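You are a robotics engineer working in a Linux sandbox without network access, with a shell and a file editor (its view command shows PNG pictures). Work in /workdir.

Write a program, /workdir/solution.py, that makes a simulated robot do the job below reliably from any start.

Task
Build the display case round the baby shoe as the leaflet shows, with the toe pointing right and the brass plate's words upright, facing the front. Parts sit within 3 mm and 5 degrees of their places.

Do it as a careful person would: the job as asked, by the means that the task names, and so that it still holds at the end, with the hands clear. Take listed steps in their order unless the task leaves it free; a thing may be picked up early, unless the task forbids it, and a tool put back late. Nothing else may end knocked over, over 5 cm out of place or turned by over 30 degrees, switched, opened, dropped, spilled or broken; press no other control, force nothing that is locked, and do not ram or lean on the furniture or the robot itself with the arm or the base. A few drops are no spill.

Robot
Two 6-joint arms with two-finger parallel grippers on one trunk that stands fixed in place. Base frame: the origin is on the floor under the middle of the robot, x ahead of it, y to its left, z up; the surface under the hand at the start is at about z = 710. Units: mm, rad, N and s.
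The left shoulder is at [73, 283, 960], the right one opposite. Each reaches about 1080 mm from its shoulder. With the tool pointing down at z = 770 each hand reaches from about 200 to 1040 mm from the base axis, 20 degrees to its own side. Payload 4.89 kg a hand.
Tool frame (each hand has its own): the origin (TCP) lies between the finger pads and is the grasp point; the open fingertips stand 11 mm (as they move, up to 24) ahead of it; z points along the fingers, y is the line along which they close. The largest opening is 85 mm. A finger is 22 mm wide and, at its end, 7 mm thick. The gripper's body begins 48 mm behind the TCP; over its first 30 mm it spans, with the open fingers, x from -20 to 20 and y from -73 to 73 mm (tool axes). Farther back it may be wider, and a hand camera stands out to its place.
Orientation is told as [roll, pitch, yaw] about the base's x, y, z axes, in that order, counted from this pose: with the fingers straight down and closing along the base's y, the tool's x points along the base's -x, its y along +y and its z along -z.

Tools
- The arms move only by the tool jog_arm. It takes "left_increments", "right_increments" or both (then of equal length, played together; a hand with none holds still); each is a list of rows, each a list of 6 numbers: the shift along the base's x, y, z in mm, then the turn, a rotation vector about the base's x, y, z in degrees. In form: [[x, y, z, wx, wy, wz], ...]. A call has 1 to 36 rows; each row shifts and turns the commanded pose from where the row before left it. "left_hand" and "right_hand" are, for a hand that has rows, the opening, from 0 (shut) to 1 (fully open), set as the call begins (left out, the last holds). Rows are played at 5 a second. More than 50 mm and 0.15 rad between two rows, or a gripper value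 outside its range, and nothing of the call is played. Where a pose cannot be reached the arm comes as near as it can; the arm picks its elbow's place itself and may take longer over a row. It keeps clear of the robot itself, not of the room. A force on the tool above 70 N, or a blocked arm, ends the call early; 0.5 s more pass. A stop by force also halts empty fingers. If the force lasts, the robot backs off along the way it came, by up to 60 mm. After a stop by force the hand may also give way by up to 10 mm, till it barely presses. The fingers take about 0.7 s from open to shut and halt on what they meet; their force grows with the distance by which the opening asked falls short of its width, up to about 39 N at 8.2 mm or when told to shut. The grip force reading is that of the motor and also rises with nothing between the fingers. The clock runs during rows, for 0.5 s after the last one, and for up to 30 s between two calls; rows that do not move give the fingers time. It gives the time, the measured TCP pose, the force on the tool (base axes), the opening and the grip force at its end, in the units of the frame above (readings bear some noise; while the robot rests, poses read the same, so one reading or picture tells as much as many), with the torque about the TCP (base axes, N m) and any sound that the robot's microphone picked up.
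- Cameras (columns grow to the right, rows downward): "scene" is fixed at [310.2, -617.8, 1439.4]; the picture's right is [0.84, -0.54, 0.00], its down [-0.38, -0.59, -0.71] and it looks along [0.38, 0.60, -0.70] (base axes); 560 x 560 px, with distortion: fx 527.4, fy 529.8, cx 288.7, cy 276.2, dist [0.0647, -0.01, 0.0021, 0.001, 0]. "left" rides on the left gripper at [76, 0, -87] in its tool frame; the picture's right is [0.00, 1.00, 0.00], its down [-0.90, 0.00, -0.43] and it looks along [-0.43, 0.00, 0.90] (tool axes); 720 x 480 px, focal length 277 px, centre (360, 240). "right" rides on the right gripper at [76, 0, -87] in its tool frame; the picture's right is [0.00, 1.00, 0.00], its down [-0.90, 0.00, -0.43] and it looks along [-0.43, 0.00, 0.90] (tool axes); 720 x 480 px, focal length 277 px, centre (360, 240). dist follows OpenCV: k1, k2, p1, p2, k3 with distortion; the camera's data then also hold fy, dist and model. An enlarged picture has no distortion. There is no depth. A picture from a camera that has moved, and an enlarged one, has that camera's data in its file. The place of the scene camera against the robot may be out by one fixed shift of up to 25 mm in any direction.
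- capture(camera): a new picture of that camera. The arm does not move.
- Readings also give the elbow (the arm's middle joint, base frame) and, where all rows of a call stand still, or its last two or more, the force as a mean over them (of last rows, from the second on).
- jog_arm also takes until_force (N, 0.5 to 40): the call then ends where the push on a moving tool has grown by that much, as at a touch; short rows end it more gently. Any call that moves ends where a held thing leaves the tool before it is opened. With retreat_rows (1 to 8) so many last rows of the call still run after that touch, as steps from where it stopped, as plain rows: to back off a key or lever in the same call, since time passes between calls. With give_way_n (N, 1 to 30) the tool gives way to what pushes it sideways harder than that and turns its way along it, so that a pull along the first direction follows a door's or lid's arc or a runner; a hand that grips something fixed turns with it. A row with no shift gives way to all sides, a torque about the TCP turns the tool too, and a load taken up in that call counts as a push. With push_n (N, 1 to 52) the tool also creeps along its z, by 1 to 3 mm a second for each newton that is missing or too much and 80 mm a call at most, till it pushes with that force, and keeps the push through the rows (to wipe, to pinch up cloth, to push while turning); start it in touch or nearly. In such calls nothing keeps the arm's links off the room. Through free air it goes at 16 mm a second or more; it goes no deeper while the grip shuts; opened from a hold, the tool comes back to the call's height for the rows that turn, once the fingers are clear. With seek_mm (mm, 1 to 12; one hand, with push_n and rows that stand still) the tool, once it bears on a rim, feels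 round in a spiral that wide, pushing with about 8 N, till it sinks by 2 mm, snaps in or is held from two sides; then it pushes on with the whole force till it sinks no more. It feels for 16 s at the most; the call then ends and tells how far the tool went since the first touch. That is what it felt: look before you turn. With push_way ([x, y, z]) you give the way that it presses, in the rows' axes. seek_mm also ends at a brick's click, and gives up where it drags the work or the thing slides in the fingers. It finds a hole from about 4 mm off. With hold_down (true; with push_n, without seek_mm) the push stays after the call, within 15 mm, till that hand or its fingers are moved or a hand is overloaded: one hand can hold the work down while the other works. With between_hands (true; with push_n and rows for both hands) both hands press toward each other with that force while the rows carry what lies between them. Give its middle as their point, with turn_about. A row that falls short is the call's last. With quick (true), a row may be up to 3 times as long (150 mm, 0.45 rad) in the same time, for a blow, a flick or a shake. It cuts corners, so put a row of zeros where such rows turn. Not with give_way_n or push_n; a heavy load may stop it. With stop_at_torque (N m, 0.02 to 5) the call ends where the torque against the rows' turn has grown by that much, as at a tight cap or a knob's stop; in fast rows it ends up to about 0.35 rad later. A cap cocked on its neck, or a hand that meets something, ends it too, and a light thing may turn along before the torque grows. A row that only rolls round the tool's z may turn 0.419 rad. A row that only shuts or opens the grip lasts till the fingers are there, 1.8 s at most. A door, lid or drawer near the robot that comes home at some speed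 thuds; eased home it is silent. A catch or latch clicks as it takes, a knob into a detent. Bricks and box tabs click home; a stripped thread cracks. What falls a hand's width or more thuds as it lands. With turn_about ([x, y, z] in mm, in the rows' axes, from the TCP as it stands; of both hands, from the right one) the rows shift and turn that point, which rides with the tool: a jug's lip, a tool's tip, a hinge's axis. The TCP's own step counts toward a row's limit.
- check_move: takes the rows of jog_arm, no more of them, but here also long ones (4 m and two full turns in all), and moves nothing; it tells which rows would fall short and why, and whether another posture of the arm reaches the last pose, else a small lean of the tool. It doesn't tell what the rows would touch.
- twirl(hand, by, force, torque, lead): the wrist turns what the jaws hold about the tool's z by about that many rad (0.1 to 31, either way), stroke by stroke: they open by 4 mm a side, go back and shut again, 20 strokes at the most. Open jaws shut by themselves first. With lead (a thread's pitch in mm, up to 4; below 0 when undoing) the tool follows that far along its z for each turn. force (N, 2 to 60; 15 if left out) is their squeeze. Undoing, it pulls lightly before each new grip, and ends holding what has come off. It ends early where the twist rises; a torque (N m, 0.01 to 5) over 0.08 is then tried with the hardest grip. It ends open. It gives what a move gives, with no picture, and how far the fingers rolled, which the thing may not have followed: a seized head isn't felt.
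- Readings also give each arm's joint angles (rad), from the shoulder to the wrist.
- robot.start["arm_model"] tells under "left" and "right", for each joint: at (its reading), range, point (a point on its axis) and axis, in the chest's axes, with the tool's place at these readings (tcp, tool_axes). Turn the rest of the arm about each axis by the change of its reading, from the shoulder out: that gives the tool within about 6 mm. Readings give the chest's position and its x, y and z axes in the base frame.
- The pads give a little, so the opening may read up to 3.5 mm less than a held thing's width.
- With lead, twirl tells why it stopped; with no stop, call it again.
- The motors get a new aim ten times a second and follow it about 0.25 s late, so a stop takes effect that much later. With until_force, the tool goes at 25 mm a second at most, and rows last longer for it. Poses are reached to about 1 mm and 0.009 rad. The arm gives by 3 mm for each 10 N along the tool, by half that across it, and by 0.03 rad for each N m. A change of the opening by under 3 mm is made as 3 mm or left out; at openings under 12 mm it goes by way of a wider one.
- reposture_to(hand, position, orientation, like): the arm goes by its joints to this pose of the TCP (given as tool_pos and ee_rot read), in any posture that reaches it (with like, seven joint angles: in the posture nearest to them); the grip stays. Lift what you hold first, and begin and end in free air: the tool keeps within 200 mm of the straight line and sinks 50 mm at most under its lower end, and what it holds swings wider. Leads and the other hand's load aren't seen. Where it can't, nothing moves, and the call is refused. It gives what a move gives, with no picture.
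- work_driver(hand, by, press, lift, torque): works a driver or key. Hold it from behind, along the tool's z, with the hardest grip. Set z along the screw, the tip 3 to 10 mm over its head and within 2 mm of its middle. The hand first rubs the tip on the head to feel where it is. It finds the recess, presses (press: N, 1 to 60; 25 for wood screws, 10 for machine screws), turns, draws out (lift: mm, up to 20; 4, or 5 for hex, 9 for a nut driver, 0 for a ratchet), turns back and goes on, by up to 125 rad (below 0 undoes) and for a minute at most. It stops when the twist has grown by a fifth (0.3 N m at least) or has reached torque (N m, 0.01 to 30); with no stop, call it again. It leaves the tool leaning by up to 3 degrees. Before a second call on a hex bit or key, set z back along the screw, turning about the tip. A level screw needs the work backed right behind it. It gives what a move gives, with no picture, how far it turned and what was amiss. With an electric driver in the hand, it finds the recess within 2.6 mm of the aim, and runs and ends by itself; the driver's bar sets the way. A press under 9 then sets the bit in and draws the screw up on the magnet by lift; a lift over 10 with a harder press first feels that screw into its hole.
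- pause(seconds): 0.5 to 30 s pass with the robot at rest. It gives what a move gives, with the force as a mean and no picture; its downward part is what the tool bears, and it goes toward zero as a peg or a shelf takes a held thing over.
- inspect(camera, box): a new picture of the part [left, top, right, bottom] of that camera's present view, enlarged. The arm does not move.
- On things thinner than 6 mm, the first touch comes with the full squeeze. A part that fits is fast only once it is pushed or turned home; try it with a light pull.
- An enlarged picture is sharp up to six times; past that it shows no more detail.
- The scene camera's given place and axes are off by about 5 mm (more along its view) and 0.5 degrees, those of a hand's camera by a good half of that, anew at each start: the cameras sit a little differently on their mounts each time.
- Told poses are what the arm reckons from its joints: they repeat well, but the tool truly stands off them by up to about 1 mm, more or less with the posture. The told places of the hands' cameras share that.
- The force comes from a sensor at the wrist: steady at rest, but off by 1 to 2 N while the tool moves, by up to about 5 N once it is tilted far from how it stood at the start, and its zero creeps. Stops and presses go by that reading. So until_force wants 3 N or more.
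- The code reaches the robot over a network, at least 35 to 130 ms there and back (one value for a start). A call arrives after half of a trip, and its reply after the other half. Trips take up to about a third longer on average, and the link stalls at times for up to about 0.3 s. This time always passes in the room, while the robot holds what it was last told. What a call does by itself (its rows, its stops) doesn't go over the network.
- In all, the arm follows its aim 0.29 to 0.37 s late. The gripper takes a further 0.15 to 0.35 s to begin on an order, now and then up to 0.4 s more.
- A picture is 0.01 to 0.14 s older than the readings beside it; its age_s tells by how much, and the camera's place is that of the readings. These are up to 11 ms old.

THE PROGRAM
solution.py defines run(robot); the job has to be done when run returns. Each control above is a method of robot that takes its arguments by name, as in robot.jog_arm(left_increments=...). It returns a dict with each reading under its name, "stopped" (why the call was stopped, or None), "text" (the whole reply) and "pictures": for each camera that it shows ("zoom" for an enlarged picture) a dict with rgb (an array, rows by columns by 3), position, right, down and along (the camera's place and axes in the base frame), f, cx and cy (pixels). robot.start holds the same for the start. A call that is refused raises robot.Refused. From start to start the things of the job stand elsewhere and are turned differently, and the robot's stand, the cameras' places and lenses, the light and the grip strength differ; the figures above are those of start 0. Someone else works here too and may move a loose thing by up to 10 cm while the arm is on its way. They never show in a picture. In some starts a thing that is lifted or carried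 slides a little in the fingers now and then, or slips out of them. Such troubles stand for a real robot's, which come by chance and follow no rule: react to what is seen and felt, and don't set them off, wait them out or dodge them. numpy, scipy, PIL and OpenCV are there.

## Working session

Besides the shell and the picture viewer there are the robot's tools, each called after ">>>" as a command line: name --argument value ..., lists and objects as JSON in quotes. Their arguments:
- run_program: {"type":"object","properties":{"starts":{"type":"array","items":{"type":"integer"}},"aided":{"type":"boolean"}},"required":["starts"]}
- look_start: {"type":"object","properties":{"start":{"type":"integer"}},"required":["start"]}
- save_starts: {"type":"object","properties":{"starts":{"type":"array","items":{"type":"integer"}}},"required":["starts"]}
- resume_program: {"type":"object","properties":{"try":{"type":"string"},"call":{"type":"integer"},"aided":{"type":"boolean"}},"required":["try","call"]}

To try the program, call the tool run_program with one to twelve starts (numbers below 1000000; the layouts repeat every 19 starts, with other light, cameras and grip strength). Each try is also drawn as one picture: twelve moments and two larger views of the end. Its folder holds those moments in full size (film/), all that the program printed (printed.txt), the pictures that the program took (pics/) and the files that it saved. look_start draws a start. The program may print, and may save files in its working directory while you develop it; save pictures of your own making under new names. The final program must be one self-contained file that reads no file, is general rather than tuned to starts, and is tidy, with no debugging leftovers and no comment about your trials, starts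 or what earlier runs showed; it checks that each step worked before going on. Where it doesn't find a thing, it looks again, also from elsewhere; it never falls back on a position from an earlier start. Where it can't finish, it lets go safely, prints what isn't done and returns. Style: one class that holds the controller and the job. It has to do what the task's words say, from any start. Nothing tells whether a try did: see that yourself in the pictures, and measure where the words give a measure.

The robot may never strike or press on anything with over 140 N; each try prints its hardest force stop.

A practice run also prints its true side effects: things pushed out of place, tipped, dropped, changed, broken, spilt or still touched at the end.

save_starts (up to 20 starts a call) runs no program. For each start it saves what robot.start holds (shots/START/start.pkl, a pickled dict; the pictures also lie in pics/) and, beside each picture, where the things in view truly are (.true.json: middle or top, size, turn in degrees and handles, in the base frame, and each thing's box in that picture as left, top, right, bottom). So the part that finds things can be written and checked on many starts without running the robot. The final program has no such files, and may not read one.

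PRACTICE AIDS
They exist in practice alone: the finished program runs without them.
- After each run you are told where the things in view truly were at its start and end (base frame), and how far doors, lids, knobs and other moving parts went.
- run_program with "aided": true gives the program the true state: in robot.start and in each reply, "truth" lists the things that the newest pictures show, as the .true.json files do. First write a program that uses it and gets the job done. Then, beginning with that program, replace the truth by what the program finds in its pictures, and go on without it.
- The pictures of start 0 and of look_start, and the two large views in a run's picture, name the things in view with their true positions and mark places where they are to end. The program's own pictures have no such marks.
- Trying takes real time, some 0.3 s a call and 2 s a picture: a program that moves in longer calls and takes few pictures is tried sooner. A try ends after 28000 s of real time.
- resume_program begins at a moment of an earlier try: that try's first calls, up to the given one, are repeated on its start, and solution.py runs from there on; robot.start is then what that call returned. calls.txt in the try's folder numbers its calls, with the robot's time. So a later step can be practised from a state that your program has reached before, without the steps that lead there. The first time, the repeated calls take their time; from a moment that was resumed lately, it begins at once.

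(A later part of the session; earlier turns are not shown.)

```bash
cd /workdir; cat src/30_vision.py src/35_locate.py
```

```text
# ---------------------------------------------------------------- vision

def project(view, points):
    """Pixel indices and depths of points given in the view's frame of reference."""
    local = apply(inv(view.pose), points)
    depth = np.maximum(local[..., 2], 1e-3)
    return view.centre + view.f * local[..., :2] / depth[..., None], depth


def lookup(image, pixels):
    flat = pixels.reshape(pixels.shape[0], -1, 2).astype(np.float32)
    values = cv2.remap(image, flat, None, cv2.INTER_LINEAR, borderMode=cv2.BORDER_REPLICATE)
    return values.reshape(pixels.shape[:-1] + image.shape[2:])


def hidden(eye, points, pose, solids, margin):
    """Which points lie behind the boxes (grown by the margin) as seen from the eye."""
    if not len(solids):
        return np.zeros(len(points), bool)
    eye = apply(inv(pose), eye)
    rays = apply(inv(pose), points) - eye
    rays = np.where(np.abs(rays) < 1e-9, 1e-9, rays)[:, None]
    a, b = (solids[:, 0] - margin - eye) / rays, (solids[:, 1] + margin - eye) / rays
    enter, leave = np.minimum(a, b).max(2), np.maximum(a, b).min(2)
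    return ((enter < leave) & (enter < 1) & (leave > 0)).any(1)


def exposed(eye, shape, pose, points=None):
    """Which of the shape's edge points (or other points of it) the shape itself leaves in sight."""
    if points is not None:
        return ~hidden(eye, apply(pose, points), pose, shape.solids, -0.99 * SKIN)
    facing = ((apply(inv(pose), eye) - shape.points) * shape.faces).sum(1) >= 0
    return facing & exposed(eye, shape, pose, shape.points)


def visible(view, shape, pose, others=(), points=None):
    """Which of the shape's edge points (or other points of it) the view shows."""
    eye = view.pose[:3, 3]
    seen = exposed(eye, shape, pose, points)
    points = apply(pose, shape.points if points is None else points)
    pixels, depth = project(view, points)
    seen &= (depth > 15) & ((pixels > 6) & (pixels < np.array(view.image.shape[1::-1]) - 7)).all(1)
    for other_pose, solids in [*view.screens, *others]:
        seen[seen] = ~hidden(eye, points[seen], other_pose, solids, 0.4)
    return seen


def changed(pose, pivot, delta):
    """The pose after a small change in the axes of a pivot that rides with it."""
    return pose @ pivot @ nudge(delta) @ inv(pivot)


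def edge_profiles(view, shape, pose, pivot, seen, reach):
    """Edge strength across each visible edge point, in half pixels out to the reach,
    and how far each point moves across its edge for a small change of the pose about the pivot."""
    local, ways = shape.points[seen], shape.ways[seen]
    pixels, _ = project(view, apply(pose, local))
    along = project(view, apply(pose, local + 0.5 * ways))[0] - pixels
    along /= np.maximum(norm(along, axis=1, keepdims=True), 1e-9)
    across = along[:, ::-1] * [-1, 1]
    steps = np.array([0.1, 0.1, 0.1, 1e-3, 1e-3, 1e-3])
    slopes = np.stack([((project(view, apply(changed(pose, pivot, d), local))[0] - pixels) * across).sum(1)
                       for d in np.diag(steps)], 1) / steps
    offsets = np.arange(-2 * reach - 2, 2 * reach + 3) / 2
    line = pixels[:, None] + offsets[:, None] * across[:, None]
    colours = np.mean([lookup(view.image, line + k * along[:, None]) for k in (-3, -1.5, 0, 1.5, 3)], 0)
    light = uniform_filter1d(colours.mean(2), 17, axis=1)[:, 2:-2] + 25
    return norm(colours[:, 4:] - colours[:, :-4], axis=2) / light, slopes


def sweep(views, shape, pose, pivot, spans, others=()):
    """The pose on a grid of small changes, spans = {axis: (half range, step)}, with the most edge."""
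    axes = list(spans)
    ticks = [np.arange(-round(half / step), round(half / step) + 1) * step for half, step in spans.values()]
    trials = np.zeros((np.prod([len(t) for t in ticks]), 6))
    trials[:, axes] = np.stack(np.meshgrid(*ticks, indexing="ij"), -1).reshape(len(trials), -1)
    score = np.full(len(trials), 1e-6)
    for view in views:
        seen = visible(view, shape, pose, others)
        if seen.sum() < 8:
            continue
        seen[np.flatnonzero(seen)[np.random.default_rng(0).permutation(seen.sum())[300:]]] = False
        _, slopes = edge_profiles(view, shape, pose, pivot, seen, 1)
        reach = int(min((np.abs(slopes[:, axes]) @ [half for half, _ in spans.values()]).max(), 400)) + 2
        strength, _ = edge_profiles(view, shape, pose, pivot, seen, reach)
        coarse = np.median(norm(slopes[:, axes] * [step for _, step in spans.values()], axis=1))
        strength = gaussian_filter1d(strength / (strength + 0.12), max(0.5, 0.6 * coarse), axis=1)
        rows = np.arange(len(strength))
        for k in range(0, len(trials), 4000):
            cells = np.rint(2 * (trials[k:k + 4000] @ slopes.T + reach)).astype(int)
            score[k:k + 4000] += strength[rows, np.clip(cells, 0, 4 * reach)].sum(1)
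    strayed = ((trials[:, axes] / [half for half, _ in spans.values()]) ** 2).mean(1)
    return changed(pose, pivot, trials[np.argmax(score * (1 - 0.03 * strayed))])


def refine(views, shape, pose, pivot, sigmas, others=(), prior=None, gates=(4, 3, 2, 1.5, 1.2, 1.2)):
    """Pull the shape's edges onto the pictures' edges. The sigmas (mm and rad, in the pivot's axes)
    tell how far the pose may stray from the prior. Gives the pose and the share of edges found."""
    prior = pose if prior is None else prior
    stiffness = np.diag(1 / np.maximum(sigmas, 1e-6) ** 2)
    support, count = 0.0, 0
    for gate in gates:
        normal, pull = stiffness.copy(), -stiffness @ delta_of(inv(prior @ pivot) @ pose @ pivot)
        hits, count = 0, 0
        for view in views:
            seen = visible(view, shape, pose, others)
            if not seen.any():
                continue
            reach = int(2 * gate) + 2
            strength, slopes = edge_profiles(view, shape, pose, pivot, seen, reach)
            left, mid, right = strength[:, :-2], strength[:, 1:-1], strength[:, 2:]
            bend = np.minimum(left - 2 * mid + right, -1e-9)
            offsets = (np.arange(1, 4 * reach) + np.clip(0.5 * (left - right) / bend, -0.5, 0.5)) / 2 - reach
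            merit = ((mid >= left) & (mid > right)) * mid ** 2 / (mid ** 2 + 0.08 ** 2)
            merit = merit * np.exp(-0.5 * (offsets / gate) ** 2)
            best = np.arange(len(merit)), merit.argmax(1)
            weight, miss = merit[best] ** 2, offsets[best]
            normal += slopes.T * weight @ slopes
            pull += slopes.T * weight @ miss
            hits += (merit[best] > 0.25).sum()
            count += len(miss)
        pose = changed(pose, pivot, np.linalg.solve(normal, pull))
        support = hits / max(count, 1)
    return Fit(pose, support, count)


def colour_match(colours, colour):
    """How near pixels come to a colour, whatever their brightness."""
    logs = np.log(colours + 8)
    spread = 0.1 + 0.15 * norm(colour, axis=-1, keepdims=True)
    return np.exp(-0.5 * (((logs[..., :2] - logs[..., 1:] - colour) / spread) ** 2).sum(-1))


def paint_match(view, shape, pose, others=()):
    """How well the view shows the shape's colours, from 0 to 1."""
    shown = shape.spots[visible(view, shape, pose, others, shape.spots[:, :3])]
    if not len(shown):
        return 0.5
    return colour_match(lookup(view.image, project(view, apply(pose, shown[:, :3]))[0]), shown[:, 3:]).mean()


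def search(view, shape, centre, reach, postures, count=5, step=2.0):
    """The likeliest poses of a shape within reach of the centre. Each posture gives a turn and a height;
    the picture is redrawn as seen from above at each height and the shape's edges and colours slid over it."""
    cells = int(reach / step)
    rim = int(norm(shape.points, axis=1).max() / step) + 2
    ticks = np.arange(-cells - rim, cells + rim + 1) * step
    xs, ys = np.meshgrid(centre[0] + ticks, centre[1] + ticks, indexing="ij")
    eye = view.pose[:3, 3]
    image = cv2.GaussianBlur(view.image, (0, 0), 0.3 * step * view.f / norm(eye - [*centre[:2], TABLE_HEIGHT]))
    outline = np.ones(image.shape[:2], np.float32)
    outline[[0, -1]] = outline[:, [0, -1]] = 0
    for pose, solids in view.screens:
        for box in solids:
            corners, depths = project(view, apply(pose, list(product(*box.T))))
            if depths.max() > 15:
                cv2.fillConvexPoly(outline, cv2.convexHull(np.clip(corners, -5000, 5000).astype(np.int32)), 0)

    @cache
    def layer(height):
        pixels = project(view, np.dstack([xs, ys, np.full_like(xs, height)]))[0]
        colours = lookup(image, pixels)
        dx, dy = np.gradient(np.log(colours + 25), axis=(0, 1))
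        return colours, lookup(outline, pixels), (dx * dx).sum(2), (dx * dy).sum(2), (dy * dy).sum(2)

    @cache
    def feature(height, key):
        """A map of a colour, of upright edges or of edges that run in one of twelve headings."""
        colours, clear, xx, xy, yy = layer(height)
        if isinstance(key, tuple):
            return (colour_match(colours, np.array(key)) * clear).astype(np.float32)
        heading = np.arctan2(ys - eye[1], xs - eye[0]) if key == "upright" else key * np.pi / 12
        nx, ny = -np.sin(heading), np.cos(heading)
        across = np.maximum(nx * nx * xx + 2 * nx * ny * xy + ny * ny * yy, 0)
        edge = np.sqrt(across) * (across / (xx + yy + 1e-9)) ** 2
        edge = cv2.dilate((clear * edge / (edge + 0.06)).astype(np.float32), np.ones((2, 2)))
        return edge - 0.5 * cv2.blur(edge, (11, 11))

    best, chosen = np.full((2 * cells + 1,) * 2, -1, np.float32), np.zeros((2 * cells + 1,) * 2, int)
    for index, posture in enumerate(postures):
        pose = shifted(posture, [*centre[:2], 0])
        seen = np.flatnonzero(exposed(eye, shape, pose))
        seen = seen[::len(seen) // 150 + 1]
        ways = shape.ways[seen] @ posture[:3, :3].T
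        headings = ["upright" if abs(z) > 0.8 else round(np.arctan2(y, x) * 12 / np.pi) % 12 for x, y, z in ways]
        shown = shape.spots[exposed(eye, shape, pose, shape.spots[:, :3])]
        score = np.zeros_like(best)
        colours = map(tuple, shown[:, 3:])
        for points, keys, weight in ((shape.points[seen], headings, 1.0), (shown[:, :3], colours, 0.5)):
            for (x, y, z), key in zip(apply(posture, points), keys):
                row, column = rim + round(x / step), rim + round(y / step)
                window = feature(4 * round(z / 4), key)[row:row + len(best), column:column + len(best)]
                cv2.scaleAdd(window, weight / len(points), score, score)
        chosen[score > best] = index
        best = np.maximum(best, score)
    poses = []
    for _ in range(count):
        row, column = np.unravel_index(best.argmax(), best.shape)
        poses.append(shifted(postures[chosen[row, column]], [xs[row + rim, 0], ys[0, column + rim], 0]))
        best[max(row - 4, 0):row + 5, max(column - 4, 0):column + 5] = -1
    return poses


def edges_in_space(views, points):
    """For each point, how well the views agree that an edge runs through it, and the way that edge runs.
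    An edge in a picture spans a plane with the eye; the planes of a real edge meet in one line."""
    upper = np.triu_indices(3)
    total = np.zeros((*points.shape[:-1], 6), np.float32)
    for view in views:
        down, right = np.gradient(np.log(view.image + 25), axis=(0, 1))
        rows, columns = np.indices(view.image.shape[:2])[..., None]
        ahead = -(right * (columns - view.centre[0]) + down * (rows - view.centre[1])) / view.f
        normals = (np.stack([right, down, ahead], -1) @ view.pose[:3, :3].T).astype(np.float32)
        planes = cv2.GaussianBlur((normals[..., upper[0]] * normals[..., upper[1]]).sum(2), (0, 0), 1.0)
        planes /= planes[..., [0, 3, 5]].sum(2, keepdims=True) + 0.05 ** 2
        planes[[0, -1]] = planes[:, [0, -1]] = 0
        pixels = project(view, points)[0]
        total += np.concatenate([lookup(half, pixels) for half in np.dsplit(planes, 2)], -1)
    likely = total[..., [0, 3, 5]].sum(-1) > 1.8
    tensors = np.zeros((likely.sum(), 3, 3))
    tensors[:, *upper] = total[likely]
    values, vectors = np.linalg.eigh(tensors, "U")
    strength, ways = np.zeros(points.shape[:-1]), np.zeros(points.shape, np.float32)
    strength[likely], ways[likely] = values @ [-6, 1, 1], vectors[:, :, 0]
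    return strength, ways


def hunt(views, shape, centre, reach, taken, count=8, step=2.0):
    """The likeliest poses of a shape that may lie any way round, within reach of the centre. Edges of the
    shape are laid on edges found in space, outside the boxes that are taken, and the best tries are honed."""
    ticks, heights = np.arange(-reach, reach, step), TABLE_HEIGHT + np.arange(2, 200, step)
    points = np.stack(np.meshgrid(centre[0] + ticks, centre[1] + ticks, heights, indexing="ij"), -1)
    strength, ways = edges_in_space(views, points)
    found = (strength > 0.52 * len(views)) & (strength > 0.9 * maximum_filter(strength, 3))
    found[found] = ~inside(points[found], taken, 1.8)
    if not found.any():
        return []
    distance, nearest = distance_transform_edt(~found, step, return_indices=True)
    field = ways[tuple(nearest)] * np.exp(-distance / 24)[..., None].astype(np.float32)
    field[[0, -1]] = field[:, [0, -1]] = field[:, :, -1] = 0
    chance = np.random.default_rng(0)
    some = chance.permutation(len(shape.points))[:64]

    def edge_rate(spins, places):
        cells = (shape.points[some] @ spins.mT + places[:, None] - points[0, 0, 0]) / step
        near = field[tuple(np.clip(np.rint(cells).astype(int), 0, np.array(found.shape) - 1).transpose(2, 0, 1))]
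        return ((near * (shape.ways[some] @ spins.mT)).sum(2) ** 6).mean(1) * (cells[..., 2].min(1) > -5)

    def rate(spins, places):
        painted = shape.spots[:, :3] @ spins.mT + places[:, None]
        paint = [colour_match(lookup(view.image, project(view, painted)[0]), shape.spots[:, 3:]) for view in views]
        return edge_rate(spins, places) * (0.5 + np.mean(paint, (0, 2)))

    def along(directions):
        across = np.cross(directions, chance.normal(size=directions.shape))
        across /= norm(across, axis=1, keepdims=True)
        return np.stack([directions, across, np.cross(directions, across)], 2)

    tries = []
    for _ in range(40):
        ours, theirs = chance.integers(len(shape.points), size=10000), chance.integers(found.sum(), size=10000)
        spins = along(ways[found][theirs] * chance.choice([-1, 1], (10000, 1))) @ along(shape.ways[ours]).mT
        places = points[found][theirs] - (spins @ shape.points[ours, :, None])[..., 0]
        good = np.argsort(edge_rate(spins, places))[-400:]
        tries += [(spins[k], places[k]) for k in good[np.argsort(rate(spins[good], places[good]))[-20:]]]
    spins, places = map(np.array, zip(*tries))
    middle = shape.points.mean(0)
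    radius = norm(shape.points - middle, axis=1).max()
    rates = rate(spins, places)
    for size in np.linspace(3, 0.7, 100):
        new_spins = Rotation.from_rotvec(chance.normal(0, 1.5 * size / radius, places.shape)).as_matrix() @ spins
        new_places = places + (spins - new_spins) @ middle + chance.normal(0, size, places.shape)
        new_rates = rate(new_spins, new_places)
        better = new_rates > rates
        spins[better], places[better], rates[better] = new_spins[better], new_places[better], new_rates[better]
    poses = []
    while len(poses) < count and rates.max() > 0:
        best = rates.argmax()
        poses.append(np.r_[np.c_[spins[best], places[best]], [[0, 0, 0, 1]]])
        middles = places + spins @ middle
        same = np.abs(np.einsum("nij,ij->nj", spins, spins[best])).min(1) > 0.97
        rates[same & (norm(middles - middles[best], axis=1) < 8)] = 0
    return poses


def hone(views, shape, pose, others=()):
    """Fits a shape that may be a few mm and degrees off in any way."""
    pivot = frame(shape.points.mean(0))
    arms = np.abs(apply(inv(pivot), shape.points)).max(0)
    spins = 3 / np.sqrt((arms ** 2).sum() - arms ** 2)
    fit = Fit(pose, 0.0, 0)
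    for _ in range(2):
        for axis in np.argsort(arms):
            spans = {other + 3: (spins[other], spins[other] / 6) for other in range(3) if other != axis}
            pose = sweep(views, shape, pose, pivot, {axis: (6, 0.5), **spans}, others)
        new = refine(views, shape, pose, pivot, np.r_[4, 4, 4, spins], others)
        fit, pose = max(fit, new, key=lambda f: f.support), new.pose
    return fit


def lettering(views, shape, pose, others=()):
    """How strongly the band where the plate's words belong is marked: over 1 for words, 1 if no view shows it."""
    band = np.array([(-1.6, y, z) for z in (19.5, 21, 22.5) for y in np.arange(-27, 27, 0.4)])
    marks = []
    for view in views:
        eye, seen = apply(inv(pose), view.pose[:3, 3]), visible(view, shape, pose, others, band)
        if seen.mean() > 0.5 and eye[0] < -0.3 * norm(eye):
            light = lookup(view.image, project(view, apply(pose, band[seen]))[0]).sum(1) + 10
            marks.append(np.std(light / uniform_filter1d(light, 15)) / 0.12)
    return np.median(marks) if marks else 1.0
```

```bash
cd /workdir; cat src/40_base.py src/50_find.py
```

```text
# ---------------------------------------------------------------- the job

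class CaseBuilder:
    """Drives both arms and builds the case. A step that goes wrong raises RuntimeError and is tried anew."""

    def __init__(self, robot):
        self.robot = robot
        self.reading = robot.start
        self.mounts = {hand: [] for hand in SIDE}
        self.lens_offset = {hand: np.eye(4) for hand in SIDE}
        self.table = {hand: TABLE_HEIGHT for hand in SIDE}
        self.lens = {hand: robot.start["pictures"][hand] for hand in SIDE}
        for hand in SIDE:
            self.note_camera(hand, self.lens[hand])
        self.plinth, self.boards, self.parts = make_plinth(), {side: make_board(side) for side in SIDE}, make_parts()
        self.plate, self.shoe, self.posts, self.lid = self.parts[1], self.parts[2], self.parts[3:7], self.parts[-1]
        self.bases = [self.plinth, *self.boards.values()]
        self.things = self.bases + self.parts
        self.unsurveyed = ["right", "left"]
        self.doubtful = []
        self.held = None
        self.failed_grips = []
        self.slid_from = {}

    # ------------------------------------------------------------ moving

    def read_pose(self, hand):
        roll, pitch, yaw = np.degrees(self.reading[f"{hand}_ee_rot"])
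        return frame(self.reading[f"{hand}_tool_pos"], yaw, pitch, roll)

    def opening(self, hand):
        return self.reading[f"{hand}_grip_width"]

    def upthrust(self, hand):
        return self.reading[f"{hand}_contact_force"][2]

    def play(self, hand, rows, **options):
        """Plays rows in as many calls as they need; tells whether all of them ran in full."""
        for k in range(0, len(rows), 36):
            self.reading = self.robot.jog_arm(**{f"{hand}_increments": rows[k:k + 36]}, **options)
            if self.reading["stopped"] or any(key.startswith(f"{hand} hand ") for key in self.reading):
                return False
        return True

    def move(self, hand, *goals, pace=40.0, **options):
        """Moves through the goals at the pace (mm a row) and lets the arm settle."""
        rows, pose = [], self.read_pose(hand)
        for goal in goals:
            for step in between(pose, goal, pace):
                turn = Rotation.from_matrix(step[:3, :3] @ pose[:3, :3].T).as_rotvec(degrees=True)
                rows.append(np.r_[step[:3, 3] - pose[:3, 3], turn].tolist())
                pose = step
        return self.play(hand, rows + [[0.0] * 6] * 2, **options)

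    def shift(self, hand, offset, **options):
        return self.move(hand, shifted(self.read_pose(hand), offset), **options)

    def steer(self, hand, goal, point=(0, 0, 0), **options):
        """Brings a point that rides with the hand to where the goal puts it.
        A turn too small for the arm to make is left out."""
        now = self.read_pose(hand)
        if norm(delta_of(inv(now) @ goal)[3:]) < 0.008:
            return self.shift(hand, apply(goal, point) - apply(now, point), **options)
        return self.move(hand, goal, **options)

    def set_jaws(self, hand, opening):
        self.play(hand, [[0.0] * 6] * 4, **{f"{hand}_hand": float(np.clip(opening / FULL_OPENING, 0, 1))})

    def aloft(self, hand, pose):
        """The pose, lifted till hand and wrist pass over everything."""
        lowest = min(corners_of(at, box[None])[:, 2].min() for at, boxes in self.arm(hand, pose, 20) for box in boxes)
        tops = [corners_of(item.pose, item.kind.bounds)[:, 2].max() + 12 for item in self.known()]
        return shifted(pose, [0, 0, max(lowest, SAFE_HEIGHT, *tops) - lowest])

    def drawn_in(self, hand, pose):
        """The pose, or else the first one on the way toward the shoulder that is in reach."""
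        way = (self.shoulder(hand) - pose[:3, 3]) * [1, 1, 0]
        poses = (shifted(pose, distance * way / norm(way)) for distance in range(0, 150, 4))
        return next((nearer for nearer in poses if self.in_reach(hand, nearer)), pose)

    def cross(self, hand, *goals):
        """Lifts a hand to a safe height and takes it to poses at or above that."""
        poses = [self.drawn_in(hand, self.aloft(hand, pose)) for pose in (self.read_pose(hand), *goals)]
        if not self.move(hand, *poses):
            raise RuntimeError(f"the {hand} arm was stopped on its way")

    def park(self, hand):
        rest = frame((420, SIDE[hand] * 520, 1000))
        if not alike(self.read_pose(hand), rest, 10, 5):
            self.cross(hand, rest)

    def travel(self, hand, goal):
        self.park(OTHER[hand])
        self.cross(hand, goal)

    def shoulder(self, hand):
        return np.add(self.robot.start["chest position"], self.robot.start["arm_model"][hand]["point"][0])

    def wrist(self, hand, pose):
        """The pose of the link behind the hand: x runs along it to the hand, y along the elbow's axis."""
        wrist = shifted(pose, WRIST_TO_TCP * pose[:3, 2])
        x, y, _ = wrist[:3, 3] - self.shoulder(hand)
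        heading = np.arctan2(y, x) + SIDE[hand] * np.arcsin(min(1, WRIST_OFFSET / np.hypot(x, y)))
        forward = np.array([np.cos(heading), np.sin(heading), 0])
        return frame(wrist[:3, 3], *np.degrees([heading, np.arctan2(forward @ pose[:3, 2], pose[2, 2])]))

    def arm(self, hand, pose, opening):
        """The bodies of a hand and its wrist."""
        return [(pose, hand_solids(round(opening))), (self.wrist(hand, pose), wrist_solids(SIDE[hand]))]

    def in_reach(self, hand, pose):
        wrist, yaw = self.wrist(hand, pose), yaw_of(pose)
        stretch = norm(apply(wrist, [-WRIST_LINK, SIDE[hand] * WRIST_OFFSET, 0]) - self.shoulder(hand))
        roll = yaw + wrap(-yaw_of(inv(pose) @ wrist) - yaw)
        return max(abs(yaw), abs(roll)) < MAX_ROLL and tilt_of(pose) < MAX_TILT and stretch <= ARM_STRETCH

    # ------------------------------------------------------------ looking

    def note_camera(self, hand, picture):
        """Gives the camera's told pose, and notes how it sits on the hand."""
        pose = frame(picture["position"])
        pose[:3, :3] = Rotation.from_matrix(np.stack([picture[k] for k in ("right", "down", "along")], 1)).as_matrix()
        if len(self.mounts[hand]) < 12:
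            self.mounts[hand].append(inv(self.read_pose(hand)) @ pose)
        return pose

    def mount(self, hand):
        """The camera's true pose in the hand's frame."""
        first = self.mounts[hand][0]
        return first @ nudge(np.mean([delta_of(inv(first) @ m) for m in self.mounts[hand]], 0)) @ self.lens_offset[hand]

    def look(self, hand, points):
        """A picture from the hand's camera, enlarged on the points to at most four pixels a millimetre."""
        lens = self.lens[hand]
        size = np.array(lens["rgb"].shape[1::-1])
        whole = View(None, self.read_pose(hand) @ self.mount(hand), lens["f"], np.array([lens["cx"], lens["cy"]]), ())
        pixels, depths = project(whole, points)
        low, high = np.clip([pixels.min(0) - 8, pixels.max(0) + 8], 0, size)
        share = np.clip(max(*(high - low) / size, lens["f"] / np.median(depths) / 4), 1 / 6, 1)
        span = np.minimum(np.ceil(share * size / [3, 2]) * [3, 2], size)
        corner = np.clip(np.rint((low + high - span) / 2), 0, size - span)
        picture = self.robot.inspect(camera=hand, box=[int(v) for v in (*corner, *(corner + span))])["pictures"]["zoom"]
        pose = self.note_camera(hand, picture) @ self.lens_offset[hand]
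        image = cv2.GaussianBlur(picture["rgb"].astype(np.float32), (0, 0), 0.7)
        screens = [(pose @ inv(self.mount(hand)), hand_solids(self.opening(hand))[1:]),
                   (self.read_pose(OTHER[hand]), hand_solids(self.opening(OTHER[hand])))]
        return View(image, pose, picture["f"], np.array([picture["cx"], picture["cy"]]) - 0.5, screens)

    def vantage(self, hand, point, distance, yaw=0.0, pitch=0.0):
        """A pose in reach that shows the point clear of the fingers; if need be the hand leans back, and turns less."""
        for share, farther, lean in product((1, 0.8, 0.6, 0.3), (0, 100), range(0, 45, 3)):
            pose = frame((0, 0, 0), share * yaw, pitch - lean)
            pose[:3, 3] = point - apply(pose @ self.mount(hand), (distance + farther) * np.array([0, -0.26, 0.966]))
            if self.in_reach(hand, pose) and self.in_reach(hand, self.aloft(hand, pose)):
                return pose
        raise RuntimeError(f"the {hand} camera cannot be brought to look there")

    def look_round(self, points, distance):
        """Pictures of the points from several sides."""
        middle = np.mean(points, 0)
        hand, poses, views = self.nearer_hand(middle), [], []
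        for yaw, pitch in ((100, -20), (50, -25), (0, 0), (0, -35), (-50, -25), (-95, -20)):
            pose = self.vantage(hand, middle, distance, -SIDE[hand] * yaw, pitch)
            if not any(alike(pose, other, 30, 10) for other in poses):
                self.travel(hand, pose)
                if not poses:
                    self.set_jaws(hand, FULL_OPENING)
                poses.append(pose)
                views.append(self.look(hand, points))
        return views

    def nearer_hand(self, point):
        return "left" if point[1] > (0 if self.plinth.pose is None else self.plinth.pose[1, 3] / 2) else "right"

    # ------------------------------------------------------------ finding things

    def known(self, *apart):
        """The things that stand somewhere and whose poses can be trusted."""
        names = [item.name for item in apart] + ([self.held.part.name] if self.held else [])
        return [item for item in self.things if not item.lost and item.name not in names]

    def screens(self, *items):
        """What may hide the items."""
        held = [self.held.part] if self.held and self.held.part is not items[0] else []
        return [(other.pose, other.kind.shape.solids) for other in self.known(*items) + held]

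    def bodies(self, *apart):
        return [(item.pose, item.kind.bounds) for item in self.known(*apart)]

    @staticmethod
    def lose(item, reason):
        """Marks a thing to be searched for, and gives the error to raise."""
        item.lost, item.fitted = True, False
        return RuntimeError(f"the {item.name} {reason}")

    def bears(self, base, part):
        """Whether the part is built on the plinth or stands on a board."""
        if base is self.plinth:
            return part.fitted
        return (np.abs(apply(inv(base.pose), part.pose[:3, 3])) < [150, 120, 7]).all()

    def note(self, item, pose):
        """Notes a thing's pose; what the plinth or a board bears goes with it."""
        if item.place is None and item.pose is not None:
            for part in self.known(*self.bases):
                if self.bears(item, part):
                    part.pose = pose @ inv(item.pose) @ part.pose
        item.pose, item.lost = pose, False

    def match(self, view, item, guess, slack, rise):
        """The pose of a resting thing within the slack (mm) of the guess and within the rise of its height,
        or None if the view doesn't show it. A sheet may lean in its rack."""
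        shape, others = item.kind.shape, self.screens(item)
        pivot = inv(guess) @ frame(guess[:3, 3], yaw_of(guess))
        radius = norm(apply(inv(pivot), shape.points)[:, :2], axis=1).max()
        turn, lean = min(0.14, slack / radius), 0.08 if is_sheet(item) and not item.fitted else 0.004
        spans = {0: (slack, slack / 10), 1: (slack, slack / 10), 2: (rise, rise / 2),
                 4: (lean, 0.02), 5: (turn, turn / 5)}
        pose = sweep([view], shape, guess, pivot, spans, others)
        fit = refine([view], shape, pose, pivot, np.array([slack, slack, rise, 0.004, lean, turn]) / 2, others, guess)
        return fit.pose if self.convincing(view, item, fit, others) else None

    def convincing(self, view, item, fit, others):
        """Whether the edges fit, and the colours too unless nearly all edges do or the hand shades the thing."""
        if fit.count < 25 or fit.support < 0.62:
            return False
        return (fit.support > 0.9 or self.held is not None and item is self.held.part
                or paint_match(view, item.kind.shape, fit.pose, others) >= 0.25)

    def recognise(self, hand, item, guess, slack=6.0):
        """Looks for a thing at about the guess, from where the hand is, and notes its pose."""
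        rise = 0.3 if item is self.shoe else slack / 2
        levels = self.table[hand] + np.array([0, BOARD_HEIGHT, BOARD_HEIGHT + LID_REST])
        drop = min(corners_of(guess, item.kind.bounds)[:, 2].min() - levels, key=abs)
        if item is not self.plinth and abs(drop) < 4 and tilt_of(guess) < 2:
            guess, rise = shifted(guess, [0, 0, -drop]), 0.3
        pose = self.match(self.look(hand, corners_of(guess, item.kind.bounds, slack)), item, guess, slack, rise)
        if pose is not None:
            self.note(item, pose)
        return pose is not None

    def confirm(self, hand, item, slack=3.0):
        if not self.recognise(hand, item, item.pose, slack):
            raise self.lose(item, "is not where it should be")

    def scan(self, hand, item, centre, reach):
        """Searches round a point for the plinth, a board or the upright shoe, from where the hand is."""
        view = self.look(hand, table_patch(centre, reach, 80))
        height = self.table[hand] + (PLINTH_HEIGHT if item is self.plinth else BOARD_HEIGHT)
        yaws = range(0, 360, 4) if item is self.shoe else range(-60, 61, 2)
        others = self.bodies(item, *(self.bases if item is self.shoe else self.parts))
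        guesses = search(view, item.kind.outline, centre, reach, [frame((0, 0, height), yaw) for yaw in yaws], 12)
        guesses = [guess for guess in guesses if all(gap((guess, item.kind.bounds), other) > -3 for other in others)]
        return any(self.recognise(hand, item, guess, 8.0) for guess in (item.pose, *guesses[:4]) if guess is not None)

    def follow_loose(self, views, centre):
        """Looks after the loose parts round a point, which a falling part may have pushed aside or over."""
        for part in self.known(*self.bases):
            if not part.fitted and norm(part.pose[:2, 3] - centre[:2]) < 135:
                fit = hone(views, part.kind.shape, part.pose, self.screens(part))
                part.lost = fit.count > 100 and fit.support < 0.6
                if is_sheet(part) and fit.support > 0.78:
                    part.pose = fit.pose

    def locate(self, part, centre):
        """Searches round a point for a part that may lie any way round, and then looks at it closely."""
        wide = self.look_round(table_patch(centre, 135, 70), 330)
        self.follow_loose(wide, centre)
        shape, others, rivals = part.kind.shape, self.screens(part), self.bodies(part, *self.bases)

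        def plausible(fit, views, least, least_for_tipped_shoe):
            tipped = part is self.shoe and tilt_of(fit.pose) > 40
            return (fit.support > (least_for_tipped_shoe if tipped else least) and fit.count > 100
                    and apply(fit.pose, shape.points)[:, 2].min() > min(self.table.values()) - 4
                    and inside(apply(fit.pose, shape.points), rivals, 1.5).mean() < 0.65
                    and np.mean([paint_match(view, shape, fit.pose, others) for view in views]) > 0.22)

        def merit(fit):
            return lettering(close, shape, fit.pose, others) if part is self.plate else fit.count * (fit.support - 0.5)

        guesses = hunt(wide, part.kind.outline, centre, 170, self.bodies(part))
        if part.pose is not None:
            guesses.append(part.pose)
        fits = sorted((hone(wide, shape, guess, others) for guess in guesses), key=lambda fit: -fit.support)
        for rough in [fit for fit in fits if plausible(fit, wide, 0.78, 0.7)][:2]:
            close = self.look_round(corners_of(rough.pose, part.kind.bounds, 8), 300)
            fits = [hone(close, shape, rough.pose @ alias, others) for alias in part.kind.aliases]
            if best := max((fit for fit in fits if plausible(fit, close, 0.75, 0.55)), key=merit, default=None):
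                self.note(part, min((best.pose @ turn for turn in part.kind.turns), key=tilt_of))
                part.fitted = self.in_place(part)
                return True
        return False

    def find(self, item):
        """Searches where the thing was last seen and then the whole table."""
        areas = [(x, y) for y in (0, 240, -240, 480, -480) for x in (850, 620)]
        if item.pose is not None:
            areas = [item.pose[:2, 3], *sorted(areas, key=lambda area: norm(area - item.pose[:2, 3]))]
        for centre in areas:
            if item.place is not None:
                if self.locate(item, centre):
                    return
                continue
            hand = self.nearer_hand(centre)
            for yaw in (0, 50):
                self.travel(hand, self.vantage(hand, [*centre, TABLE_HEIGHT + 20], 450, -SIDE[hand] * yaw))
                self.set_jaws(hand, FULL_OPENING)
                if self.scan(hand, item, centre, 230):
                    return
        raise RuntimeError(f"the {item.name} is nowhere to be seen")

    def calibrate(self, hand):
        """Finds how the camera really sits on the hand, from views of the plinth from several sides.
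        A view that disagrees with the others is left out."""
        shape, spans, sights = self.plinth.kind.shape, {0: (16, 1), 1: (16, 1), 2: (20, 2), 5: (0.04, 0.01)}, []
        for yaw, pitch in ((0, -25), (0, 0), (45, 0), (90, 0), (80, -25), (40, -25)):
            self.travel(hand, self.vantage(hand, apply(self.plinth.pose, [-10, 0, 0]), 300, -SIDE[hand] * yaw, pitch))
            view = self.look(hand, apply(self.plinth.pose, shape.points))
            rough = sweep([view], shape, self.plinth.pose, frame(), spans)
            fit = refine([view], shape, rough, frame(), np.array([5, 5, 5, 0.02, 0.02, 0.02]))
            if self.convincing(view, self.plinth, fit, ()) and fit.support > 0.75:
                sights.append((view.pose, fit.pose))

        def misses(x):
            return np.concatenate([delta_of(inv(frame(x[6:9], x[9])) @ camera @ nudge(x[:6]) @ inv(camera) @ seen)
                                   * [1, 1, 1, 200, 200, 200] for camera, seen in sights] + [x[:3] / 20])

        while len(sights) >= 4:
            result = least_squares(misses, np.r_[np.zeros(6), self.plinth.pose[:3, 3], yaw_of(self.plinth.pose)])
            worst = np.abs(result.fun[:-3]).argmax()
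            if abs(result.fun[worst]) < (1.2 if len(sights) > 4 else 1.5):
                self.lens_offset[hand] = self.lens_offset[hand] @ nudge(result.x[:6])
                self.note(self.plinth, frame(result.x[6:9], result.x[9]))
                self.table[hand] = result.x[8] - PLINTH_HEIGHT
                return
            del sights[worst // 6]
        raise self.lose(self.plinth, f"is not seen alike from all sides by the {hand} camera")

    def survey(self, hand):
        """Calibrates a hand's camera on the plinth and finds the board on its side, with the parts on it."""
        self.calibrate(hand)
        board, centre = self.boards[hand], apply(self.plinth.pose, [-60, SIDE[hand] * 300, 0])
        self.travel(hand, frame((centre[0] - 130, centre[1] - SIDE[hand] * 30, 1060), 0, -12))
        if not self.scan(hand, board, centre, 220):
            self.find(board)
        packed = [part for part in self.parts if part.home and part.home[0] == hand]
        for part in packed:
            self.note(part, board.pose @ frame(part.home[1]))
        for part in packed:
            part.lost = not self.recognise(hand, part, part.pose)
        if self.shoe.lost:
            self.scan(hand, self.shoe, board.pose[:2, 3], 180)

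    def in_place(self, part):
        """Whether the part was last seen in its place. Only the shoe has nothing to guide it there and must be
        judged finely. Heights are seen less well, and the ends of a pane are hidden in the grooves."""
        middle = frame(corners_of(np.eye(4), part.kind.bounds).mean(0))
        finely = part is self.shoe and not self.posts[0].fitted
        leeway = [1.9, 1.9, 3] if finely else [2.8, 8 if is_pane(part) else 2.8, 4]
        seat = self.plinth.pose @ part.place
        misses = [delta_of(inv(seat @ turn @ middle) @ part.pose @ middle) for turn in part.kind.turns]
        return any(norm(miss[:3] / leeway) < 1 and np.degrees(norm(miss[3:])) < (3 if finely else 4) for miss in misses)

    def review(self, base):
        """Looks whether the plinth or a board, and the parts on and round it, are still where they were."""
        hand, middle = self.nearer_hand(base.pose[:3, 3]), apply(base.pose, [0, 0, 30])
        self.travel(hand, self.vantage(hand, middle, 380, yaw_of(base.pose) - SIDE[hand] * 30, -10))
        self.set_jaws(hand, FULL_OPENING)
        self.confirm(hand, base, 6.0)
        eye = (self.read_pose(hand) @ self.mount(hand))[:3, 3]
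        for part in self.known(*self.bases):
            nearest = min(self.known(*self.parts), key=lambda other: norm((other.pose - part.pose)[:2, 3]))
            points = apply(part.pose, part.kind.shape.points)
            covered = np.any([hidden(eye, points, *screen, 1.0) for screen in self.screens(part)], 0).mean() > 0.6
            if nearest is not base or covered:
                continue
            if not self.recognise(hand, part, part.pose, 3.0) or (part.fitted and not self.in_place(part)):
                part.lost, part.fitted = True, False
```

```bash
cd /workdir; cat src/55_plan.py; head -230 src/60_build.py
```

```text
    # ------------------------------------------------------------ planning

    def clear(self, bodies, least, *apart):
        """Whether the bodies keep so far from the table and from all known things."""
        table = np.eye(4), np.array([solid(3000, 3000, 0, min(self.table.values()))])
        return all(gap(body, obstacle) > least for obstacle in (table, *self.bodies(*apart)) for body in bodies)

    def can_work(self, hand, pose):
        """Whether the hand reaches the pose, and also the height at which it carries a part over the others."""
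        return self.in_reach(hand, pose) and self.in_reach(hand, raised(backed(pose), min(pose[2, 3] + 125, 950)))

    def has_room(self, hand, part, grip, pose, least):
        """Whether the hand can come to the pose from above and close its jaws there."""
        stops = [pose, backed(pose), shifted(backed(pose), [0, 0, 40]), shifted(backed(pose), [0, 0, 80])]
        bodies = [body for stop in stops for body in self.arm(hand, stop, grip.opening)]
        return self.clear([*bodies, (pose, hand_solids(grip.width))], least, part)

    @staticmethod
    def effort(hand, pose):
        return abs(SIDE[hand] * yaw_of(pose) + 25) / 100 + (tilt_of(pose) / 50) ** 4

    def takings(self, part, start, holds, least):
        """The ways to take the part from a pose, easiest first, as plans that still lack their end."""
        options = []
        for hand, turn, grip in product(SIDE, part.kind.turns, holds):
            pose = start @ turn @ grip.approach
            if tilt_of(pose) < MAX_TILT:
                cost = grip.rank + self.effort(hand, pose) + 3 * (hand != self.nearer_hand(start[:3, 3]))
                cost += 4 * sum(alike(pose, failed, 15, 20) for failed in self.failed_grips)
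                options.append(Plan(cost, hand, start @ turn, grip, None))
        for plan in sorted(options, key=lambda option: option.cost):
            pose = shifted(plan.start @ plan.grip.approach, [0, 0, 2.5 * plan.grip.shallow])
            if self.can_work(plan.hand, pose) and self.has_room(plan.hand, part, plan.grip, pose, least):
                yield plan

    def plan(self, part, takings, ends, least):
        """The easiest way to bring the part to one of the ends, or None."""
        best, lowest = None, np.inf
        ends = [end @ turn for end, turn in product(ends, part.kind.turns)]
        for cost, hand, start, grip, _ in takings:
            if cost > lowest - 0.5:
                break
            options = [Plan(cost + self.effort(hand, end @ grip.pose), hand, start, grip, end)
                       for end in ends if tilt_of(end @ grip.pose) < MAX_TILT]
            for plan in sorted(options, key=lambda option: option.cost):
                pose = plan.end @ grip.pose
                if plan.cost < lowest and self.can_work(hand, pose) and self.has_room(hand, part, grip, pose, least):
                    best, lowest = plan, plan.cost
        return best

    def rests(self, part, sites, poses):
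        """The free poses on the boards to set the part down in, out of so many sites and postures."""
        least, found = -LID_SKIRT if part is self.lid else 0.3, []
        for (side, site), pose in product(sites, poses):
            corners = corners_of(pose, part.kind.bounds)
            rest = self.boards[side].pose @ shifted(pose, site - np.r_[corners.mean(0)[:2], corners[:, 2].min()])
            if (self.clear([(shifted(rest, [0, 0, 1]), part.kind.bounds)], least, part)
                    and self.clear([(rest, part.kind.bounds)], 5, part, *self.boards.values())):
                found.append(rest)
        return found

    def plan_rescue(self, part, least):
        """A way to stand the part on a board or else to lay it so that a second grip can do that."""
        holds = part.kind.spare_grips
        takings = list(self.takings(part, part.pose, holds, least))
        upright, *halfway = (self.rests(part, *group) for group in part.kind.rests)
        if tilt_of(part.pose) < 10:
            return self.plan(part, takings, [rest for rest in upright if norm((rest - part.pose)[:3, 3]) > 15], 0.5)
        if plan := self.plan(part, takings, upright, 0.5):
            return plan
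        for rests in halfway:
            plans = filter(None, (self.plan(part, takings, [rest], 0.5) for rest in rests))
            for plan in sorted(plans, key=lambda option: option.cost):
                if self.plan(part, self.takings(part, plan.end, holds, 0.5), upright, 3.0):
                    return plan
        return None

    def plan_removal(self, part):
        """A way to get the part out of a tight spot, even if it is only left on a board the way it lies."""
        rests = self.rests(part, OPEN_SITES, [turn @ part.pose for turn in postures()])
        return (self.plan_rescue(part, -3.5)
                or self.plan(part, self.takings(part, part.pose, part.kind.spare_grips, -3.5), rests, 0.5))

    def route(self, goal):
        """Poses of the hand that take the held part over the goal, rising as the things on the way call for.
        It passes the other parts with room to spare, in case it slides down in the fingers."""
        part, hand, parts = self.held.part, self.held.hand, self.bodies(*self.bases)
        start, end = self.read_pose(hand), goal @ inv(self.held.pose)

        def passes(pose):
            bodies = [(pose @ self.held.pose, part.kind.bounds), *self.arm(hand, pose, self.opening(hand))]
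            return self.clear(bodies, HEADROOM) and all(gap(bodies[0], other) > HEADROOM + SAG for other in parts)

        steps = [start, *between(start, shifted(end, [0, 0, start[2, 3] - end[2, 3]]), 20)]
        heights, height = [], start[2, 3]
        for pose in steps:
            while height < 1100 and not passes(self.drawn_in(hand, raised(pose, height))):
                height += 3
            heights.append(height)
        heights = heights[1:] + [max(height, end[2, 3])]
        return [self.drawn_in(hand, raised(pose, height)) for pose, height in zip(steps, heights)]

    # ------------------------------------------------------------ picking and carrying

    def pick(self, part, plan, look):
        """Takes the part, if asked after looking at it from above and once more from close by."""
        hand, grip, part.pose = plan.hand, plan.grip, plan.start
        self.travel(hand, backed(part.pose @ grip.approach))
        self.set_jaws(hand, grip.opening)
        for slack in (6.0, 3.0):
            if look:
                self.confirm(hand, part, slack)
            target = part.pose @ grip.approach
            if not self.steer(hand, backed(target), pace=5, until_force=6):
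                break
        else:
            self.steer(hand, target, pace=3, until_force=5)
        if not alike(self.read_pose(hand), target, 3, 3):
            self.failed_grips.append(target)
            self.move(hand, backed(self.read_pose(hand), 20), pace=8)
            raise self.lose(part, "has something in the fingers' way")
        if grip.shallow:
            self.graze(hand, grip)
        self.close_jaws(hand, part, grip)
        pose = inv(self.read_pose(hand)) @ target @ inv(grip.pose)
        pose[1, 3] -= apply(pose @ grip.pose, [0, 0, -12])[1]
        self.held = SimpleNamespace(part=part, hand=hand, grip=grip, pose=pose, stuck=False)
        if not max(EMPTY_OPENING, 0.75 * grip.width) < self.opening(hand) < grip.opening - 4:
            self.failed_grips.append(target)
            self.let_go()
            raise self.lose(part, "is not between the jaws")

    def close_jaws(self, hand, part, grip):
        """Shuts the jaws; on the soft shoe only till they hold it, for a hard grip would squash it to one side."""
        for opening in np.arange(grip.width - 3, 0, -3) if part is self.shoe else [0]:
            self.set_jaws(hand, opening)
            if self.reading[f"{hand}_gripper_force"] > 2.5:
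                break

    def graze(self, hand, grip):
        """Feels for the ground beside a flat part, and rises so far that the closing fingertips just clear it."""
        growth = (fingertip_lead(grip.width) - fingertip_lead(grip.opening)) * self.read_pose(hand)[2, 2]
        self.shift(hand, [0, 0, -growth - 4.5], pace=0.5, until_force=3.5)
        self.shift(hand, [0, 0, growth + 0.5], pace=1)

    def held_pose(self):
        return self.read_pose(self.held.hand) @ self.held.pose

    def carry(self, goal):
        """Takes the held part to the goal. It may have slid down in the fingers, so it comes down by touch."""
        hand = self.held.hand
        if not (self.shift(hand, [0, 0, 18], pace=4, until_force=20) and self.move(hand, *self.route(goal), pace=20)
                and self.guide(goal, 5, 6)):
            raise RuntimeError(f"the way of the {self.held.part.name} was cut short")

    def let_go(self):
        hand = self.held.hand
        self.set_jaws(hand, self.held.grip.opening)
        self.held = None
        self.move(hand, backed(self.read_pose(hand), 45), pace=8)
        self.cross(hand)

    # ------------------------------------------------------------ fitting

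    def sight_held(self, hand):
        """A picture of the held part from either hand, and the plinth's pose
        as the edges that will guide the part show it in that picture. The lid hides the plinth itself."""
        part = self.held.part
        part.pose = self.held_pose()
        if part is not self.lid:
            self.confirm(hand, self.plinth)
        mouth = shifted(part.place, [0, 0, part.kind.entry])
        guides = guide_shape(apply(mouth, corners_of(np.eye(4), part.kind.bounds) * [1, 1, 0]))
        others = self.screens(self.plinth, *(self.posts if mouth[2, 3] > POST_HEIGHT / 2 else ()))
        view = self.look(hand, [*corners_of(part.pose, part.kind.bounds, 10), *apply(self.plinth.pose, guides.points)])
        spans = {0: (1.6, 0.2), 1: (1.6, 0.2), 5: (0.009, 0.003)}
        pose = sweep([view], guides, self.plinth.pose, mouth, spans, others)
        fit = refine([view], guides, pose, mouth, np.array([1, 1, 0.05, 1e-4, 1e-4, 0.003]), others, self.plinth.pose)
        if fit.count < (35 if part is self.lid else 50):
            return view, self.plinth.pose
        if fit.support < 0.7:
            raise RuntimeError(f"the place of the {part.name} is not in order")
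        return view, fit.pose

    def fit_held(self, views):
        """Finds how the part sits in the fingers: it may have slid or swung in the plane of the pads,
        and a round part may have turned between them."""
        part = self.held.part
        pose, shape, others = self.held_pose(), part.kind.pressed, self.screens(part)
        pivot = inv(self.held.pose) @ frame((0, 0, -12))
        rounded = part is self.shoe or part is self.lid
        sigmas = np.array([4, 1, 4, 0.05, 0.1, 0.05] if rounded else [4, 1, 4, 0.005, 0.1, 0.005])
        best = Fit(pose, 0.0, 0)
        ever_wider = [(2.5, 0.025, 0), (9, 0.15, 0)] + [(22, 0.3, k / 3) for k in (0, 1, -1, 2, -2, 3, -3)]
        for shift, swing, swung in ever_wider:
            if swung and best.support > 0.65:
                break
            spans = {0: (shift, shift / 12), 2: (shift, shift / 12), 4: (swing, swing / 12)}
            spans.update({5: (0.2 if part is self.lid else 0.08, 0.02)} if rounded else {1: (1.5, 0.5)})
            guess = changed(pose, pivot, [0, 0, 0, 0, swung, 0])
            fit = refine(views, shape, sweep(views, shape, guess, pivot, spans, others), pivot, sigmas, others, guess)
            if fit.support > best.support + 0.04:
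                best = fit
        if self.opening(self.held.hand) < EMPTY_OPENING or not self.convincing(views[-1], part, best, others):
            raise RuntimeError(f"the {part.name} is not seen in the fingers")
        part.pose, self.held.pose = best.pose, self.held.pose @ inv(pose) @ best.pose

    def bring_other_hand(self):
        """Brings the free hand to where it sees the held part from the side, and names it."""
        other, middle = OTHER[self.held.hand], corners_of(self.held_pose(), self.held.part.kind.bounds).mean(0)
        self.cross(other, self.vantage(other, middle, 390, yaw_of(self.plinth.pose) - SIDE[other] * 55, -50))
        return other

    def measure_held(self):
        """Looks at the held part over its place, and gives the pose of the plinth to aim by. A hand's own camera
        sees little of a sheet or of the shoe, so the other hand looks at these too, from the side."""
        part, hand = self.held.part, self.held.hand
        if not (is_sheet(part) or part is self.shoe):
            self.fit_held([self.look(hand, corners_of(self.held_pose(), part.kind.bounds, 10))])
            return self.sight_held(hand)[1]
        side, seen = self.sight_held(self.bring_other_hand())
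        self.park(OTHER[hand])
        view, base = self.sight_held(hand)
        self.fit_held([view, side._replace(pose=base @ inv(seen) @ side.pose)])
        return base

    def line_up(self, place):
        """Gives the held part's seat, once the part is seen to hang over it."""
        part, hand, grip = self.held.part, self.held.hand, self.held.grip
        for _ in range(4):
            seat = self.measure_held() @ place
            hover = shifted(seat, [0, 0, part.kind.entry + 14])
            if not (alike(inv(self.held.pose), grip.pose, 18, 10)
                    and self.has_room(hand, part, grip, seat @ inv(self.held.pose), -2)):
                raise RuntimeError(f"the {part.name} has slid too far in the fingers")
            miss = delta_of(inv(hover) @ part.pose)
            if norm(miss[:2]) < 4 and abs(miss[2]) < 9 and norm(miss[3:]) < (0.035 if part is self.shoe else 0.02):
                return seat
            if not (self.guide(raised(hover, part.pose[2, 3]), 4) and self.guide(hover, 4)):
                raise RuntimeError(f"the {part.name} met something over its place")
        raise RuntimeError(f"the {part.name} does not come to rest in the fingers")

    def guide(self, pose, pace, force=5.0):
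        """Brings the held part to a pose, stopping at a touch."""
        held = self.held
        return self.steer(held.hand, pose @ inv(held.pose), held.pose[:3, 3], pace=pace, until_force=force)

    def held_miss(self, seat):
        return (self.held_pose() - seat)[:3, 3]

    def hover_at(self, pose):
        """Brings the held part to a pose in free air, from above, as exactly as the arm can."""
        for again in range(3):
            if again:
                self.shift(self.held.hand, [0, 0, 4], pace=4)
            if not self.guide(pose, 3):
                return False
            if norm(self.held_miss(pose)[:2]) < 0.45:
                break
        return True

    def thread_pane(self, seat):
        """Runs a pane down its grooves: one corner first, then against that post, then the other corner.
        It must hang free all the way, for a push on a corner would turn it in the fingers."""
        hand, half = self.held.hand, self.held.part.kind.bounds[0, 1, 1]
        side = np.sign(apply(inv(self.held.pose) @ self.mount(hand), [0, 0, 0])[1])
        lean = frame(roll=-side * np.degrees(2.6 / half)) @ frame((0, -side * half, 0))
        if not self.hover_at(seat @ frame((0, side * (half - 1.5), POST_HEIGHT + 3)) @ lean):
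            return False
        limit = self.upthrust(hand) + 2.0
        for offset in ([0, 0, -6.5], 2.8 * side * seat[:3, 1], [0, 0, -6]):
            if not self.shift(hand, offset, pace=1, until_force=4) or self.upthrust(hand) > limit:
                return False
        return (self.guide(shifted(seat, [0, 0, POST_HEIGHT - 11]), 1.5, 4) and self.upthrust(hand) < limit
                and self.shift(hand, [0, 0, -10], pace=1.5, until_force=4) and self.upthrust(hand) < limit
                and self.shift(hand, [0, 0, 14 - self.held_miss(seat)[2]], pace=3, until_force=5))

    def insert(self, seat):
        """Lowers the held part till it is felt to rest, and any but a pane more firmly if it hangs on a bevel.
        Tells whether it came to its seat, or a pane so near that the grooves see to the rest."""
        part = self.held.part
        if is_pane(part):
            ready, forces, leeway = self.thread_pane(seat), [5], 20
        else:
            ready = self.hover_at(shifted(seat, [0, 0, part.kind.entry + 3]))
            forces, leeway = [5, 12], 2.8 if part.kind.entry else 4.0
        for force in forces if ready else []:
            self.shift(self.held.hand, [0, 0, -3.5 - self.held_miss(seat)[2]], pace=0.8, until_force=force)
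            if self.held_miss(seat)[2] < 2.2:
                break
        return self.held_miss(seat)[2] < leeway

    def put(self, place):
        part, hand = self.held.part, self.held.hand
        self.carry(self.plinth.pose @ shifted(place, [0, 0, part.kind.entry + 20]))
        for aside in (0, 0, 0.8, -0.8):
            seat = self.line_up(place)
            if self.insert(seat @ frame((aside, 0, 0))):
                part.pose = seat
                self.let_go()
                return
            self.shift(hand, [0, 0, part.kind.entry + 10 - self.held_miss(seat)[2]], pace=4)
        raise RuntimeError(f"the {part.name} does not go into its place")

    def check(self, hand, part):
        """Looks whether the part that was let go sits in its place, the plate with its words to the front."""
        corners = corners_of(part.pose, part.kind.bounds)
        side = np.sign(part.place[1, 3]) or SIDE[hand]
        self.cross(hand, self.vantage(hand, corners.mean(0), 300, yaw_of(self.plinth.pose) - side * 35, -15))
        part.fitted = True
        self.confirm(hand, self.plinth)
        self.confirm(hand, part)
        if not self.in_place(part):
            raise self.lose(part, "sits off its place")
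        if part is self.plate and lettering([self.look(hand, corners)], part.kind.shape, part.pose) <= 1:
            raise self.lose(part, "does not show its words")

    def install(self, part, plan):
        place = inv(self.plinth.pose) @ plan.end
        self.pick(part, plan, True)
        self.put(place)
        self.check(plan.hand, part)
        if all(other.fitted != (other is self.lid) for other in self.parts):
            self.doubtful.append(self.plinth)

    # ------------------------------------------------------------ setting parts right

    def lower(self, depth):
        """Lowers the held part till it touches; gives the height of the hand."""
        self.shift(self.held.hand, [0, 0, -depth], pace=1.5, until_force=4)
        if self.opening(self.held.hand) < EMPTY_OPENING:
            raise RuntimeError(f"the {self.held.part.name} has slipped out")
```

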